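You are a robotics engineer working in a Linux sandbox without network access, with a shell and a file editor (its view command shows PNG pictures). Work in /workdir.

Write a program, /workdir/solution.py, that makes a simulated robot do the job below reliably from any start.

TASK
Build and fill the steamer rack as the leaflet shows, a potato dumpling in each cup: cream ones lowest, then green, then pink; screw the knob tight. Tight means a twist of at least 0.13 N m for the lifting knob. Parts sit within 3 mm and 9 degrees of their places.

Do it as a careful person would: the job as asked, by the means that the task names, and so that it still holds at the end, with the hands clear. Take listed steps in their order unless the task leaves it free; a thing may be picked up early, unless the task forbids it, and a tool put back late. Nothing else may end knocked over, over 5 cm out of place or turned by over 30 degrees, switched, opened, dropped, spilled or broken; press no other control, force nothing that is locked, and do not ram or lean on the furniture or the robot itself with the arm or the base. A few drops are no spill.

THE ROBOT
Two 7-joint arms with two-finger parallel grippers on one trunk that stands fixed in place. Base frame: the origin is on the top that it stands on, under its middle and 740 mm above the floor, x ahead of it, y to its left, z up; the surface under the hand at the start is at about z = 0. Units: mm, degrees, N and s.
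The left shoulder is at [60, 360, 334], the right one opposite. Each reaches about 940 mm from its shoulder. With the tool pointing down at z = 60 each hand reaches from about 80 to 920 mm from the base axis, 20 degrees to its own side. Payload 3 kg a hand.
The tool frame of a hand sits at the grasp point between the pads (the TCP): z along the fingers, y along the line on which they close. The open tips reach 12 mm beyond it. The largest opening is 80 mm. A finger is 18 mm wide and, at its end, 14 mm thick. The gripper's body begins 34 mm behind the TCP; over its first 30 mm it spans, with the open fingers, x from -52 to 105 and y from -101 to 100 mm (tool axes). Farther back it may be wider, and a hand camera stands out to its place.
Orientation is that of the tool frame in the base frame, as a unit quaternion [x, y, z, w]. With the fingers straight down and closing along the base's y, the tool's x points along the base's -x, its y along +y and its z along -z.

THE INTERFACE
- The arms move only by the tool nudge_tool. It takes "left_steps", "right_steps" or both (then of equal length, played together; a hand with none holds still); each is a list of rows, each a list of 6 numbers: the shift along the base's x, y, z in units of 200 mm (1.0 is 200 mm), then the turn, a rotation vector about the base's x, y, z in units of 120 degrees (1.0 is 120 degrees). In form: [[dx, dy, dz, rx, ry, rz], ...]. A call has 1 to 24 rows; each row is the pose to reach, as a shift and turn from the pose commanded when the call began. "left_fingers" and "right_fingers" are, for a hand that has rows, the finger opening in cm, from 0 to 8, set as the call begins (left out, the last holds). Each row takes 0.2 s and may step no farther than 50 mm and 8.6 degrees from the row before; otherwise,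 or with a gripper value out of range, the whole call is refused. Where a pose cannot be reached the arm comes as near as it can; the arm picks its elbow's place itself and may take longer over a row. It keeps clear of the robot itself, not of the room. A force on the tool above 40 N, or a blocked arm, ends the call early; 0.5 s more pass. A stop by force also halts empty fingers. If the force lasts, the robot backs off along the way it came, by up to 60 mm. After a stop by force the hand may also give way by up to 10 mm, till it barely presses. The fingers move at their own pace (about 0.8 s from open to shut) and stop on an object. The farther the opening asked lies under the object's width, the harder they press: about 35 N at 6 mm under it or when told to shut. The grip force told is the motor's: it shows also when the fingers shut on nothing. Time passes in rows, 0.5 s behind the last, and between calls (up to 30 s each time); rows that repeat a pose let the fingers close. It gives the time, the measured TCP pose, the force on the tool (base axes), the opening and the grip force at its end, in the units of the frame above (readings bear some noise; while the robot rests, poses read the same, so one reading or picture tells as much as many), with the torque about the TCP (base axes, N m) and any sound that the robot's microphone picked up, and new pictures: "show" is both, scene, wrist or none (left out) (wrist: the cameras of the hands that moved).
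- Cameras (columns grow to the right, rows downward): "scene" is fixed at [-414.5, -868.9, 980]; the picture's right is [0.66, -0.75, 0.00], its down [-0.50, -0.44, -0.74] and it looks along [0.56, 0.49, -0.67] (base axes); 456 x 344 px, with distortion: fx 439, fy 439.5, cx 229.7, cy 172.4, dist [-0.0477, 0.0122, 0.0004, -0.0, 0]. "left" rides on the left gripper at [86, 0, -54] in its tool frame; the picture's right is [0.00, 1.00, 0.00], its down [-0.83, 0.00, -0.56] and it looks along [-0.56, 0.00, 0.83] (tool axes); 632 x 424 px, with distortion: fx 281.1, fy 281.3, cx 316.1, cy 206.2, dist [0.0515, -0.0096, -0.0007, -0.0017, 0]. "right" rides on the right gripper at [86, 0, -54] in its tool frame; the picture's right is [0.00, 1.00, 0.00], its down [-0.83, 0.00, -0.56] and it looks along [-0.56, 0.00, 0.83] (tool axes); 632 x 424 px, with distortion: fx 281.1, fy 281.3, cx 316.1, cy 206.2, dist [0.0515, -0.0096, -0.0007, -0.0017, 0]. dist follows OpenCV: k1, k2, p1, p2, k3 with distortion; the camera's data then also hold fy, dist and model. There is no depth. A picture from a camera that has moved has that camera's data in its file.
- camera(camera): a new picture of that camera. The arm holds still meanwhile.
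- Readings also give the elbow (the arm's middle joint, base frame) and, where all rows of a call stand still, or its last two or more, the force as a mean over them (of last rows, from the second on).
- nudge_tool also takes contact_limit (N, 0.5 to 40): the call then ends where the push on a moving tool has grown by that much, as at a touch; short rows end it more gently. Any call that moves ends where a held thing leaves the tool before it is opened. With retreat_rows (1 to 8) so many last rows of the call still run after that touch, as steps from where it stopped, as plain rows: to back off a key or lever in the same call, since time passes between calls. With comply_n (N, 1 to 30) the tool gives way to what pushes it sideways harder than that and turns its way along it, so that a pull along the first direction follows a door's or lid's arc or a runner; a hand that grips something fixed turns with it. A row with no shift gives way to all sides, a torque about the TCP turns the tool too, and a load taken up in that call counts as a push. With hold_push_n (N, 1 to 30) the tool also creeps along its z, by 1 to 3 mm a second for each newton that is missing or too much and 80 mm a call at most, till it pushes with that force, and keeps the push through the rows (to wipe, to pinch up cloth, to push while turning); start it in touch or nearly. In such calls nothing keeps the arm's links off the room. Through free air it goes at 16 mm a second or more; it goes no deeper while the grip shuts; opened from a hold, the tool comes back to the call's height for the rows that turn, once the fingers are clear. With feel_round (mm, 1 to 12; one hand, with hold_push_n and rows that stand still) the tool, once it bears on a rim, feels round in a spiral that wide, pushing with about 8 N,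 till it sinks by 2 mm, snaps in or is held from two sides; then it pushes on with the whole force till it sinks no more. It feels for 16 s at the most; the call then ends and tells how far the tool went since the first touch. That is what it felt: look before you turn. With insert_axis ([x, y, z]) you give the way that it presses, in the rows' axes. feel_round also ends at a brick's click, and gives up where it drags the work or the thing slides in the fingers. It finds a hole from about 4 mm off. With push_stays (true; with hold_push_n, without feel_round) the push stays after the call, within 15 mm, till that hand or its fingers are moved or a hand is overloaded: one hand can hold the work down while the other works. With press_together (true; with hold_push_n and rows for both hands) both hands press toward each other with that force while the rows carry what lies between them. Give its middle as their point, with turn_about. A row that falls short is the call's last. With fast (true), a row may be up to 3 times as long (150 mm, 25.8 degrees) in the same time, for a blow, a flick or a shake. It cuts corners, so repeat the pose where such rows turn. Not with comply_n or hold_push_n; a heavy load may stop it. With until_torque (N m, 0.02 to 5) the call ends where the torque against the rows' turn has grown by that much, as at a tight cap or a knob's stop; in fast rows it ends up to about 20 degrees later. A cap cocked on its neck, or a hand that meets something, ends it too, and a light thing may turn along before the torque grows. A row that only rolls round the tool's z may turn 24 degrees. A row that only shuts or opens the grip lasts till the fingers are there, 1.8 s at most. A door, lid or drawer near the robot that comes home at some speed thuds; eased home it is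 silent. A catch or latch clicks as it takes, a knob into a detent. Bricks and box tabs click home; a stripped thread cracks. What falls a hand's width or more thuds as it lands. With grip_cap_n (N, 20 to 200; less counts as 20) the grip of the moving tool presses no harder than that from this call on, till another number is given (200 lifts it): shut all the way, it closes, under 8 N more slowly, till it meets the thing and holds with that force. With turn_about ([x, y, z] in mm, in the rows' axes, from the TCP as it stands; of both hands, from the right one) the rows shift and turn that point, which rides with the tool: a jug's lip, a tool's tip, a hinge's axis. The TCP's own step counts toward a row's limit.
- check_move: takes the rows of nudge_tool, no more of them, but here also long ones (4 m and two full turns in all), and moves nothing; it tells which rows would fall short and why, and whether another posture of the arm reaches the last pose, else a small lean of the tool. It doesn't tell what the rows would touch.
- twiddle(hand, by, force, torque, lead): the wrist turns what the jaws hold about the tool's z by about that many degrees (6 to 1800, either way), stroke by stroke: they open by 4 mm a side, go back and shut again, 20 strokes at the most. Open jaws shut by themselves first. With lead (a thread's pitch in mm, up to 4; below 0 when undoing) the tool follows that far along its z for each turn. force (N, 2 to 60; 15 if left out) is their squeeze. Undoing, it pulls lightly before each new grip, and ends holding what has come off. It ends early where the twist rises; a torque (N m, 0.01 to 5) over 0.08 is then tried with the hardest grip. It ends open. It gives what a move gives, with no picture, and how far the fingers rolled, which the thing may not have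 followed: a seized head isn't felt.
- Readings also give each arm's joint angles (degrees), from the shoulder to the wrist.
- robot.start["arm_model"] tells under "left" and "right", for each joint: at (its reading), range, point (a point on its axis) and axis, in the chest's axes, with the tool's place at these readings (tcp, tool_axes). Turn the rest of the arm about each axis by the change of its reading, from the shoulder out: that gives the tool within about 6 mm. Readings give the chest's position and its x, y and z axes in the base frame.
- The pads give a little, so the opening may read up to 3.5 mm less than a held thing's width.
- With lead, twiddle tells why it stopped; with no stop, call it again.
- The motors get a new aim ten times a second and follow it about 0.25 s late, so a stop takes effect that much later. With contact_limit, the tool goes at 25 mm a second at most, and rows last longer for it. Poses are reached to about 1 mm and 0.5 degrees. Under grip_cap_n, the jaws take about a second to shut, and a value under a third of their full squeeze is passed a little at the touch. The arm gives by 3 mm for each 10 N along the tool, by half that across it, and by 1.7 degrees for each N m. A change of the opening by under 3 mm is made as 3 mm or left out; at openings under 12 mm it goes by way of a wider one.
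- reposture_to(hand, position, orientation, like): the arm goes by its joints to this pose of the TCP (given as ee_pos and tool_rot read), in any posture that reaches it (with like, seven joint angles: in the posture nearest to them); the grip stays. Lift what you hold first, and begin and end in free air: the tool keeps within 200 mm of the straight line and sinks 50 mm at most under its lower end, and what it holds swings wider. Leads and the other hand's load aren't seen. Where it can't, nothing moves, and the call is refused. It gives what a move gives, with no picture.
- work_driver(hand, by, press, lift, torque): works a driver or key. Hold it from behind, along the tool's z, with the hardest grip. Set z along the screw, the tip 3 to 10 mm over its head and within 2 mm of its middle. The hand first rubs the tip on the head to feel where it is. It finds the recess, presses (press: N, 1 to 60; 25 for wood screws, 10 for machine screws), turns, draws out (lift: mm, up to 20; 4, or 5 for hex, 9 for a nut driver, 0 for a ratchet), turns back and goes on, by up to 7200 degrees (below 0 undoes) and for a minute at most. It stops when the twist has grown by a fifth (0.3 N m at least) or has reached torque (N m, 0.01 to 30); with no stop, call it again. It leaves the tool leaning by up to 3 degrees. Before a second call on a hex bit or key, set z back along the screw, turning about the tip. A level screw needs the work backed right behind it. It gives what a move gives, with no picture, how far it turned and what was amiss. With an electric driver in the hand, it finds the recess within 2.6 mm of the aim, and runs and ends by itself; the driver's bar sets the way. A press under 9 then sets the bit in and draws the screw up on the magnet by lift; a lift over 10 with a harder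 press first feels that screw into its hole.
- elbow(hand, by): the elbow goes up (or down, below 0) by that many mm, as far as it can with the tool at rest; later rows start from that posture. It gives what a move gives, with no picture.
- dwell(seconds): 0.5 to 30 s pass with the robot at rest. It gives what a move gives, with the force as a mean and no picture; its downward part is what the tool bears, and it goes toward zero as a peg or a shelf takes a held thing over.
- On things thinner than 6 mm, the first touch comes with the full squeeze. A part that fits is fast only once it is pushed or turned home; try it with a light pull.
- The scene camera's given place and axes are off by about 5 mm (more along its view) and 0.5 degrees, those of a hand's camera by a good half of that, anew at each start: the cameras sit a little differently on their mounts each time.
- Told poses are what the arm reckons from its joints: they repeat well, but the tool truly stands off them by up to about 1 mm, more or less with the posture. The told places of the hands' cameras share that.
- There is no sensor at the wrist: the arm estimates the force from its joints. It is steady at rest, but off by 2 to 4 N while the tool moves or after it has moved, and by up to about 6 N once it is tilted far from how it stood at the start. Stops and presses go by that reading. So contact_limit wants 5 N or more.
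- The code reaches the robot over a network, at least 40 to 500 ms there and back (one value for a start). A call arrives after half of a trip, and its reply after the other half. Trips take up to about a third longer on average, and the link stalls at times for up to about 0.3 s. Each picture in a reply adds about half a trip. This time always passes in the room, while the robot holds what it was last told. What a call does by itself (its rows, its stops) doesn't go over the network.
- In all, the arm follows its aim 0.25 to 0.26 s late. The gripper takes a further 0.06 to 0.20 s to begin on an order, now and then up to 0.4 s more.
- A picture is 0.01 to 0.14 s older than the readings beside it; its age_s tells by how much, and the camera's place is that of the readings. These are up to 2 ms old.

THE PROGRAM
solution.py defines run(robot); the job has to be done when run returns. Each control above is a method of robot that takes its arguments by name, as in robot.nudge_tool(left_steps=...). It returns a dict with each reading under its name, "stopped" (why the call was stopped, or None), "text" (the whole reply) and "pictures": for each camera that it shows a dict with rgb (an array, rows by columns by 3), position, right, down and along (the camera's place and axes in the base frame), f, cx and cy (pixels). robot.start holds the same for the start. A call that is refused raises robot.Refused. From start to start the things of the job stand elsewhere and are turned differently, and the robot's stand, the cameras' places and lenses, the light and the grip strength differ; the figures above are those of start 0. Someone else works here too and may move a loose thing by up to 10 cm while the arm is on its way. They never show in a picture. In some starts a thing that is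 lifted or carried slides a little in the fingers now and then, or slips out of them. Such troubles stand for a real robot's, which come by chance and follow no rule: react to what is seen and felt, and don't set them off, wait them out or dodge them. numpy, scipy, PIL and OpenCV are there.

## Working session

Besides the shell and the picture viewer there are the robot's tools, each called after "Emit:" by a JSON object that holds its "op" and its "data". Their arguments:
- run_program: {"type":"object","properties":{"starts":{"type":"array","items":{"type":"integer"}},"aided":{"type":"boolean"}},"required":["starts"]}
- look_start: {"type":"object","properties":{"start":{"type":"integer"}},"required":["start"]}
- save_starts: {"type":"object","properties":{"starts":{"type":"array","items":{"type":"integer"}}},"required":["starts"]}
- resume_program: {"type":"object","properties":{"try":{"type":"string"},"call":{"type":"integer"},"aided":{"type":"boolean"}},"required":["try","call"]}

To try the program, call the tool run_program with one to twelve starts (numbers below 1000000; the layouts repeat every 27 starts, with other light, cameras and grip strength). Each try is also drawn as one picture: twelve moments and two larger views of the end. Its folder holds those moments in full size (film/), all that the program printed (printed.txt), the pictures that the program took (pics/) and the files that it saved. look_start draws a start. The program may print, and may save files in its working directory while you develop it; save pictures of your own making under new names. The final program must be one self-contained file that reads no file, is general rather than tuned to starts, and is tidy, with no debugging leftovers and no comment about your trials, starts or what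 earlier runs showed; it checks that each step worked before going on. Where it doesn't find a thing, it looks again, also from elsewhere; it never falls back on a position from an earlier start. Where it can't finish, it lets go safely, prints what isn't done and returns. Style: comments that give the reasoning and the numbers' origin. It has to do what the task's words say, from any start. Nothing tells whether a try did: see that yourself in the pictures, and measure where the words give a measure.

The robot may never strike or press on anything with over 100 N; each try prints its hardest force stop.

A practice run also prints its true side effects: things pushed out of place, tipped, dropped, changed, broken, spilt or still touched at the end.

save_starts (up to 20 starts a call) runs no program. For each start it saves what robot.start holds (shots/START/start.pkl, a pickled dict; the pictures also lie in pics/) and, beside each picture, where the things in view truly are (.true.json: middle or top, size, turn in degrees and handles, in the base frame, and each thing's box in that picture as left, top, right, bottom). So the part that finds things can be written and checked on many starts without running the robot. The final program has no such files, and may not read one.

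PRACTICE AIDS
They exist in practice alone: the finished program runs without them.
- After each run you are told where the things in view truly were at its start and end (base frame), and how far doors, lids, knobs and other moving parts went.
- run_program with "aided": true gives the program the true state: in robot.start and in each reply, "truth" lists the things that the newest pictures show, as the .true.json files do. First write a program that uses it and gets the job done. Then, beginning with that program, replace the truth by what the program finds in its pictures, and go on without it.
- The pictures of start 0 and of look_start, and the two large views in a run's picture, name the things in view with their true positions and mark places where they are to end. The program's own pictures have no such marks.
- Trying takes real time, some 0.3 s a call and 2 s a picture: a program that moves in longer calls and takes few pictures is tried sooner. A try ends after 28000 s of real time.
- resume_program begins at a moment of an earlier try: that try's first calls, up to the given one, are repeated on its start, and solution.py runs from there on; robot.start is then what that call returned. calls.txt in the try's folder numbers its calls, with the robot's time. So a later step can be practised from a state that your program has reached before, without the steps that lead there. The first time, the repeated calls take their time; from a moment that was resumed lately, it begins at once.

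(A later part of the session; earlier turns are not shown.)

```bash
cd /workdir && cat dbg.py ed.py mk.sh; cat sim.py | head -150; cat ex22.py; cat t61.py t59.py | head -120
```

```text
# ---- development only
import pickle
_print=print
def log(*a): _print(*a, file=open("log.txt","a"))
def print(*a): log(*a); _print(*[str(np.round(x,1) if isinstance(x,(float,np.ndarray)) else x)[:90] for x in a])
np.set_printoptions(suppress=True, precision=2, linewidth=200)
_look = Hand.look
_count = [0]
def look(self, name=None):
    r = self.robot.camera(camera=self.side); p = dict(r["pictures"][self.side])
    p.update(width=self.opening, truth=r.get("truth"), mount=self.mount, pose=self.pose, call=self.robot.n)
    _count[0] += 1
    name = name or "%03d" % _count[0]
    pickle.dump(p, open(name + ".pkl", "wb"))
    v = View(p, self.pose, self.mount, self.opening); v.truth = r.get("truth"); v.name = name
    return v
Hand.look = look
def sh(H, tag): print(tag, H.pose, "F", H.force, "w", H.opening, H.grip)
def truth(v, k): return [t for t in v.truth if k in t["name"]]
def tr(v, *ks):
    for k in ks:
        for t in truth(v, k): print("     T", t["name"], t["centre"], t["yaw"], t["tilt"])
def prime(robot):
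    s = dict(robot.dwell(seconds=0.5)); p = robot.camera(camera="right")["pictures"]["right"]
    s["pictures"] = dict(right=p, left=p); robot.start = s
class Counted:
    def __init__(s, robot): s._r = robot; s.n = 0; s.t = 0; s.start = robot.start; s.Refused = robot.Refused
    def __getattr__(s, k):
        f = getattr(s._r, k)
        def g(**a):
            s.n += 1; r = f(**a)
            if isinstance(r, dict) and k != "check_move":
                x = {q: v for q, v in r.items() if not q.startswith(("left", "right", "chest", "stopped in", "stops so", "hardest")) and q not in ("t", "taken", "text", "pictures", "truth", "fingers rolled", "strokes") and v is not None}
                if x and not (list(x) == ["stopped"] and "contact_limit" in a and "force" in x["stopped"]): log("  !", s.n, k, r.get("t"), str(x)[:260])
                if "t" in r: s.t = r["t"]
                if "right_elbow" in r:
                    s.last = r
                    open("arm.txt", "a").write(" ".join("%.3f" % v for v in [s.n, s.t, *r["right_ee_pos"], *r["right_tool_rot"], *r["right_joint angles"], *r["right_elbow"], r["right_width"], r["right_grasp_force"], *r["right_wrist_force"]]) + "\n")
            elif k == "check_move" and "fall short" in r["text"]: open("refused.txt", "a").write("%d %s\n" % (s.n, r["text"][:700].replace("\n", " ")))
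            return r
        return g
def keep(job, k, n):
    import copy
    st = dict(table=job.table, leaflet=job.leaflet, board=job.board, things=[t.__dict__ for t in job.things], rack=job.rack.__dict__, mount=job.hand.mount, yaw=job.hand.pose[3])
    pickle.dump(st, open("state%02d.pkl" % k, "wb"))
def restore(robot, st):
    prime(robot); job = Job(robot)
    job.table, job.leaflet, job.board = st["table"], st["leaflet"], st["board"]
    job.shunned=[]; job.things = [Thing(**t) for t in st["things"]]; job.rack.__dict__.update(st["rack"])
    job.hand.mount = st["mount"]; job.hand.pose[3] = st["yaw"] + wrap(job.hand.pose[3] - st["yaw"])
    return job
def say(*a): log(*[np.round(x,2) if isinstance(x,(float,np.floating)) else {k:round(float(v),1) for k,v in x.items()} if isinstance(x,dict) else x for x in a])
import time
_k=[0]
def mark(job):
    keep(job,_k[0],0); log('#',_k[0],job.rack.next,'call',job.robot.n,'pic',_count[0],'t',job.robot.t,'cpu',int(time.process_time())); _k[0]+=1
_run=run
def run(robot): _run(Counted(robot))
def sub(path, old, new):
    s=open(path).read()
    assert s.count(old)==1, (path, old, s.count(old))
    open(path,'w').write(s.replace(old,new))
def between(path, a, b, new):
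    s=open(path).read()
    assert s.count(a)==1, (a, s.count(a))
    i=s.index(a); j=s.index(b,i+1) if b else len(s)
    open(path,'w').write(s[:i]+new+s[j:])
B,V,F,R,H,P,J=['/workdir/src/'+n+'.py' for n in ('10_base','20_view','30_find','40_room','50_hand','60_parts','70_job')]
#!/bin/bash
# mk.sh [extra files]: solution.py = src + extras
cd /workdir; python - "$@" <<'PY'
import glob,sys
parts=[open(f).read().rstrip('\n')+'\n' for f in sorted(glob.glob('src/[0-9]*.py'))+sys.argv[1:]]
open('solution.py','w').write('\n\n'.join(parts))
PY
python -m py_compile solution.py
import sys,time
exec(open('dev.py').read())
import builtins
LOG=[]
def say(*a): LOG.append(a)
def mark(j): pass
_p=print; SEEN=[]
def print(*a,**k):
    if a[0]=="Looking again:":
        if str(a[1]) not in SEEN: SEEN.append(str(a[1])); _p("   ",JOB.rack.next,len(JOB.rack.parts),a[1])
    else: SEEN.clear(); _p(*a,**k)
class Dummy:
    def tints(s,t): return None
class Rob:
    class Refused(Exception): pass
    def twiddle(s,**k): return {"stopped":"twist","fingers rolled":2000,"strokes":1}
class SimHand(Hand):
    def steady_grip(s): return 2.0
    def __init__(s,job):
        s.job=job; s.mount=np.array([86.2,0,-54.2,-26.9,-26.8,87.2]); s.pose=pose([400,-550,300],0,0); s.opening=80; s.grip=0; s.force=0; s.side='right'; s.worst=[]; s.rows=0
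    def note(s,r): return r
    def nudge(s,poses,opening=None,**o):
        poses=np.array(poses); sp=posture(poses)[0]; s.rows+=len(poses)+5
        if sp.min()<0.3: return "sim: out of reach %.1f %s"%(sp.min(),poses[sp.argmin()].round())
        s.worst.append(sp.min()); s.pose=poses[-1]
        if opening is not None: s.opening=opening if opening else {34:24.4,52:35}.get(s.job.wide,10 if s.pose[2]>150 else 23)
        if s.job.hold and s.job.hold.thing.kind=='knob' and 'contact_limit' in o and 170<s.pose[2]<230: return "force"
    def reaches(s,w): return posture(steps_along([s.pose,*w],20))[0].min()>0.4
    def raise_elbow(s): pass
    def unwind(s,r): pass
    def look(s): return Dummy()
def fit_post(v,g,s): return at_height(g,0),JOB.rack.yaw
def fit_cup(v,m,y): return m
def fit_dumpling(v,t,g,c): return g
def find_studs(v,g,r): return [g]
def fit_tray(v,o,a,l=0): return TrayFit(o,a)
def tube_shows(*a): return True
def fit_rings(v,c,r,p): return c,2
def knob_gap(v,p): return 0.5
class SimJob(Job):
    def __init__(s,st):
        s.robot=Rob(); s.hand=SimHand(s); s.retakes=0; s.table,s.leaflet,s.board=st['table'],st['leaflet'],st['board']
        s.things=[Thing(**t) for t in st['things']]; s.rack=Rack(); s.rack.__dict__.update(st['rack'])
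        s.hold,s.taken_at,s.threaded,s.wide,s.goal,s.shunned,s.troubles,s.rack_in_doubt=None,None,False,80,None,[],0,False
    def prepare(s): s.survey(); s.find_post()
    def take_stock(s,v): return True
    def find_rack(s,v): return s.rack.post
    def measure(s,v,t): pass
    def check_hold(s,v): pass
    def find_cup(s,v,c): return s.rack.cups()[c]
    def count_cups(s,v): pass
    def still_holds(s): return True
    def recover(s):
        s.rec=True; Job.recover(s); s.rec=False
    def is_seated(s,k): return not getattr(s,'rec',False) and Job.is_seated(s,k)
def layouts():
    out={}
    for f in sorted(glob.glob('runs/0[234]*/state00.pkl')):
        st=pickle.load(open(f,'rb')); k=int(f.split('start')[1].split('/')[0])%27
        if len(st['things'])==20 and sum(t['kind']=='green' for t in st['things'])==4 and sum(t['kind']=='tray' for t in st['things'])==3 and st['leaflet'] is not None and 'twist' in st['rack'] and not st['rack']['parts']: out[k]=st
    return out
def shake(job,rng):
    """someone moves the foot or one thing by up to 10 cm"""
    for _ in range(200):
        d=rng.uniform(30,100)*heading(rng.uniform(0,360)); k=rng.integers(len(job.things)+6)
        if k>=len(job.things):
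            p=job.rack.post+d; r=Room([c for t in job.things for c in t.columns()]+job.board,job.leaflet)
            if r.gap(p[None],100)[0]>FOOT_R+3: job.rack.move_to(p,rng.uniform(0,90)); return 'foot',d
        else:
            t=job.things[k]; p=t.at+d; r=job.room([t])
            if t.kind in COLOURS and min(apart(p,c) for c in job.board)>30: continue
            if r.gap((p+UP)[None],100)[0]>SHAPES[t.kind][0][0]+2 or t.kind in COLOURS and all(apart(p,o.at)>42 for o in job.things if o is not t): t.at=p; t.yaw+=rng.uniform(0,90); return t.kind,d
if __name__=='__main__':
    L=layouts(); keys=sorted(L); part,parts,seeds=int(sys.argv[1]),int(sys.argv[2]),[int(a) for a in sys.argv[3:]]
    for seed in seeds:
        for k in keys[part::parts]:
            JOB=SimJob(pickle.loads(pickle.dumps(L[k]))); rng=np.random.default_rng(seed*100+k); LOG.clear(); t=time.time()
            moved=[shake(JOB,rng) for _ in range(2 if seed else 0)]
            JOB.work(); JOB.withdraw()
            m=[a[1].min() for a in LOG if a[0]=='   margins']
            print('layout',k,'seed',seed,[(a[0],a[1][:2].round()) for a in moved if a],'next',JOB.rack.next,'min plan %.1f spare %.1f'%(min(m,default=0),min(JOB.hand.worst)),'aside',sum(a[0]=='   aside' for a in LOG),'stand',sum(a[0]=='   stand' for a in LOG),'rows',JOB.hand.rows,'cpu',int(time.time()-t),flush=True)
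NAMES=dict(tube='tube',knob='knob',lid='cover',cream='plain',green='spinach',pink='beet')
def run(robot):
    robot=Counted(robot); rng=np.random.default_rng(int(abs(robot.start['left_ee_pos'][0])*10))
    job=Job(robot); H=job.hand; job.prepare(); cases=[]
    def entry(truth,kind,near,r):
        c=[t for t in truth or [] if NAMES[kind] in t['name'] and apart(t['centre'],near)<r
           and all(apart(t['centre'],o.at)>9 for o in job.things if o.kind==kind)]
        return min(c,key=lambda t:apart(t['centre'],near)) if c else None
    def locate(kind,near):
        t=entry(robot.camera(camera='right')['truth'],kind,near,400) or entry(robot.camera(camera='scene')['truth'],kind,near,600)
        for d,z,way in ((0,260,0),(110,200,0),(110,200,120),(110,200,240)):
            if t: break
            p=near+d*heading(way)
            try: job.travel(job.eye_at(at_height(p,z),-34))
            except Trouble: continue
            t=entry(robot.camera(camera='right')['truth'],kind,near,400)
        return t
    def drop(thing,low=False):
        kind=thing.kind; room=job.room()
        for _ in range(300):
            spot=at_height(SHOULDER,0)+rng.uniform(300,620)*heading(rng.uniform(-35,80))
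            if on_table(spot) and room.gap((spot+14*UP)[None],150)[0]>(75 if kind=='lid' else 40): break
        pitch=np.clip(H.pose[4]+(rng.choice([-1,1])*rng.uniform(45,75) if low else rng.uniform(-25,25)),-55,25)
        h=rng.uniform(38,45) if low else rng.uniform(50,225)
        q,m=best_of(poses_for(at_height(spot,h),TCP,YAWS,pitch),room,hand_points(60),10)
        tip=pitch-H.pose[4]
        job.travel(q); H.fingers(60); job.hold=None; job.wide=60
        H.go(lifted(H.pose,60)); robot.dwell(seconds=2)
        t=locate(kind,spot)
        if t is None: log('lost',kind); return None
        at=at_height(t['centre'],max(t['foot_top_z'][0],0)); pics=[]
        thing.at=at; job.things.append(thing)
        for pitch,dist,turn in ((-34,150,0),(0,130,0),(0,130,90)):
            try:
                if turn: q=best_of(poses_for(at+14*UP,H.in_sight(dist),q[3]+np.array([-110,-90,-70,70,90,110]),pitch),job.room(),hand_points(60),0,20)[0]
                else: q=job.eye_at(at+14*UP,pitch,dist)
                job.travel(q); v=H.look(); pics.append(v.name)
                t=next((e for e in v.truth if e['name']==t['name'] and apart(e['centre'],t['centre'])<15),t)
            except Trouble as e: log('trouble',e)
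        cases.append(dict(kind=kind,truth=t,pics=pics,h=h)); thing.at=at_height(t['centre'],at[2])
        log('D',kind,int(h),int(tip),'rolled',int(apart(spot,at)),t['centre'],t['size'],t['yaw'],t['tilt'],pics)
        return t
    def grab(thing):
        job.open_to(56)
        g,m=job.plan_part(thing,[(0,17.0,0.0),(-25,18.0,0.0)])
        if m<2 or thing.at[2]>2: raise Trouble('no room')
        job.travel(lifted(g,32),32); H.go(g,stride=6,contact_limit=12); H.fingers(0)
        job.things.remove(thing); job.hold=Hold(thing,H.pose[:3],axes_of(H.pose),thing.at,np.eye(3)); H.go(lifted(H.pose,35),stride=10)
    def survey():
        pics=[]
        for x,yaw,pitch in ((390,0,-38),(560,10,-38)):
            for y in [-430,-130,170] if H.pose[1]<-130 else [170,-130,-430]:
                try: job.travel(H.aimed_at([x,y,0],425,yaw,pitch)); pics.append(H.look().name)
                except Trouble as e: log('trouble',e)
        cases.append(dict(kind='survey',pics=pics,things=[(t.kind,t.at.copy()) for t in job.things],post=job.rack.post,leaflet=job.leaflet,board=job.board,table=job.table))
    for rep in range(4):
        for thing in [t for t in job.things if t.kind=='knob']+[t for t in job.things if t.kind=='tube'][:3 if rep<1 else 1]:
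            try: grab(thing); drop(thing,rep==3 and thing.kind=='knob')
            except Trouble as e: log('trouble',e); H.fingers(56); job.hold=None; H.follow([lifted(H.pose,50)])
        survey(); H.unwind(job.room())
    for n,d in enumerate([t for t in job.things if t.kind in COLOURS][:9]):
        try:
            pitch=max((-45,14,-25) if n%2 else (-25,-35),key=lambda p:min(job.plan_grip(d,p)[1],3))
            job.take(d,job.hover(d,lambda:job.plan_grip(d,pitch))); drop(d,n%2)
        except Trouble as e: log('trouble',e); H.fingers(56); job.hold=None; H.follow([lifted(H.pose,50)])
    try: job.take_part('lid'); drop(job.hold.thing)
    except Trouble as e: log('trouble',e); H.fingers(56); job.hold=None; H.follow([lifted(H.pose,50)])
    survey()
    pickle.dump(cases,open('index.pkl','wb'))
exec(open('t59.py').read().split("if __name__")[0]); exec(open('m1.py').read())
import time
rng=np.random.default_rng(0); ims=[]
for c in CASES:
    if len(c['pics'])<3 or c['kind'] not in sys.argv[1].split(','): continue
    vs=[W(c['run'],p) for p in c['pics']]; C=np.array(c['truth']['centre'],float); t0=time.time()
    fits,typ=fit_outline(vs,c['kind'],at_height(C,17)+np.r_[rng.uniform(-5,5,2),0],True); fits.sort(key=lambda f:-f[2])
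    m,a,s=fits[0]; other=[f[2] for f in fits if (abs(f[1]@a) if c['kind']=='tube' else f[1]@a)<0.8]
    print(c['run'][9:],c['pics'][0],c['kind'],c['truth']['tilt'],'->',round(np.degrees(np.arccos(a[2]))),m-C,'s %.3f next %.3f typ %.3f'%(s,max(other,default=0),typ),'%.1fs'%(time.time()-t0))
    for v in vs:
        im=crop(v,C,60,2).copy(); px,_=outline_of(v.project(skin(c['kind'])@frame_along(a).T+m))
        for p in (px-v.project(C)+60)*2: cv2.circle(im,tuple(int(round(x)) for x in p),1,(255,255,0),-1)
        ims.append(im)
show(ims[:24],cols=6)
exec(open('dev.py').read())
CASES=[]
for d in sorted(glob.glob('runs/044_*')):
    run=d.split('/')[1]; idx=pickle.load(open(d+'/index.pkl','rb'))
    table=[c for c in idx if c['kind']=='survey'][0]['table']
    for c in idx:
        if c['kind']!='survey': c.update(run=run,table=table); CASES.append(c)
if __name__=='__main__':
    ims=[]; 
    want=sys.argv[1].split(','); lo,hi=float(sys.argv[2]),float(sys.argv[3]); n=int(sys.argv[4])
    sel=[c for c in CASES if c['kind'] in want and lo<=c['truth']['tilt']<=hi and len(c['pics'])==3][:n]
    for c in sel:
        for p in c['pics']:
            v=W(c['run'],p); im=crop(v,np.array(c['truth']['centre']),60,2).copy()
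            cv2.putText(im,'%s %s %d'%(c['run'][9:],p,c['truth']['tilt']),(3,14),0,0.5,(255,255,0),1); ims.append(im)
        print(c['run'],c['kind'],c['truth']['centre'],c['truth']['size'],c['truth']['yaw'],c['truth']['tilt'])
    show(ims,cols=6)
```

```bash
cd /workdir && cat t63.py t62.py | head -50; cat dev.py | head -50
```

```text
exec(open('t62.py').read().split("if __name__")[0])
def find_knobs(*a): return []
ims=[]
for n,c in list(enumerate(SUR))[int(sys.argv[1])::int(sys.argv[2])]:
    vs=[W(c['run'],p) for p in c['pics']]
    job=Job.__new__(Job); job.things=[]; job.board=list(c['board']); job.rack=Rack(); job.leaflet=c['leaflet']; job.table=c['table']; job.shunned=[]; job.rack_in_doubt=False
    job.take_stock(vs); job.leaflet=c['leaflet']
    room=Room([q for t in job.things if t.kind!='knob' for q in t.columns()]+job.rack.columns(),job.leaflet)
    L=find_lumps(vs,c['table'],room); need=job.unseen('tube')+1
    print(n,c['run'][9:],{k[:2]:job.unseen(k) for k in SHAPES if job.unseen(k) and k!='knob'},' '.join('%.2f%s'%(s,'k' if d else 't') for p,s,d in L[:need]),'|',' '.join('%.2f(%d,%d)'%(s,*p[:2]) for p,s,d in L[need:need+2]),len(L)-need)
exec(open('dev.py').read())
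SUR=[]
for d in sorted(glob.glob('runs/044_*')):
    for c in pickle.load(open(d+'/index.pkl','rb')):
        if c['kind']=='survey': c['run']=d.split('/')[1]; SUR.append(c)
if __name__=='__main__':
    print([(k,c['run'][9:],len(c['pics'])) for k,c in enumerate(SUR)])
    c=SUR[int(sys.argv[1])]; show([W(c['run'],p).rgb for p in c['pics']],cols=3)
    print([(k,at[:2].round()) for k,at in c['things'] if k in('tube','knob')])
import glob, pickle, os, sys
from tools import load, save, plane
exec(''.join(open(f).read() for f in sorted(glob.glob('/workdir/src/[0-9]*.py'))))
np.set_printoptions(suppress=True,precision=2,linewidth=170)
def camera_axes(p): return Rotation.from_matrix(np.column_stack([p["right"], p["down"], p["along"]])).as_matrix()
def new_mount(m,tic):
    return np.r_[tic[1].T@(m[:3]-tic[0]),Rotation.from_matrix(tic[1].T@turned(m[3:])).as_rotvec(degrees=True)]
R7=['007_start%d'%s for s in (29,34,39,44,49)]
def u8(a,lo,hi): return (np.clip((np.nan_to_num(a)-lo)/(hi-lo),0,1)*255).astype(np.uint8)
def W(run,name):
    p=load(run,name)
    if 'pose' in p: q,m=p['pose'],p['mount']
    else:
        A=camera_axes(p); q=pose_from(np.array(p['position'])+A@p['tic'][0],A@p['tic'][1],40); m=new_mount(p['mount'],p['tic'])
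    v=View(p,q,m,p['width']); v.rgb=p['rgb']; v.truth=p.get('truth'); v.pic=p; v.pose=q; return v
from PIL import Image
def show(ims,name='a',cols=2):
    ims=[i if i.ndim==3 else np.dstack([i]*3) for i in ims]
    h=max(i.shape[0] for i in ims); w=max(i.shape[1] for i in ims)
    ims=[np.pad(i,((0,h-i.shape[0]),(0,w-i.shape[1]),(0,0))) for i in ims]
    while len(ims)%cols: ims.append(np.zeros_like(ims[0]))
    Image.fromarray(np.vstack([np.hstack(ims[k:k+cols]) for k in range(0,len(ims),cols)])).save('/workdir/v/%s.png'%name)
def crop(v,p,half=60,z=3):
    c=v.project(p); M=np.array([[z,0,-z*(c[0]-half)],[0,z,-z*(c[1]-half)]],float)
    return cv2.warpAffine(v.rgb,M,(2*half*z,2*half*z),flags=cv2.INTER_CUBIC)
say=print
def offline(run,k,pic,yaw=None):
    """A Job without a robot, at state k, with the hand where it took this picture."""
    st=pickle.load(open('/workdir/runs/%s/state%02d.pkl'%(run,k),'rb')); job=Job.__new__(Job)
    job.table,job.leaflet,job.board=st['table'],st['leaflet'],st['board']; job.shunned=[]; job.rack_in_doubt=False; job.hold=None
    job.things=[Thing(**t) for t in st['things']]; job.rack=Rack(); job.rack.__dict__.update(st['rack'])
    h=job.hand=Hand.__new__(Hand); h.mount=new_mount(st['mount'],st['tic']) if 'tic' in st else st['mount']; v=W(run,pic)
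    h.pose=pose_from(v.tcp,v.tool_axes,st['yaw'] if yaw is None else yaw); h.opening=v.pic['width']
    return job
```

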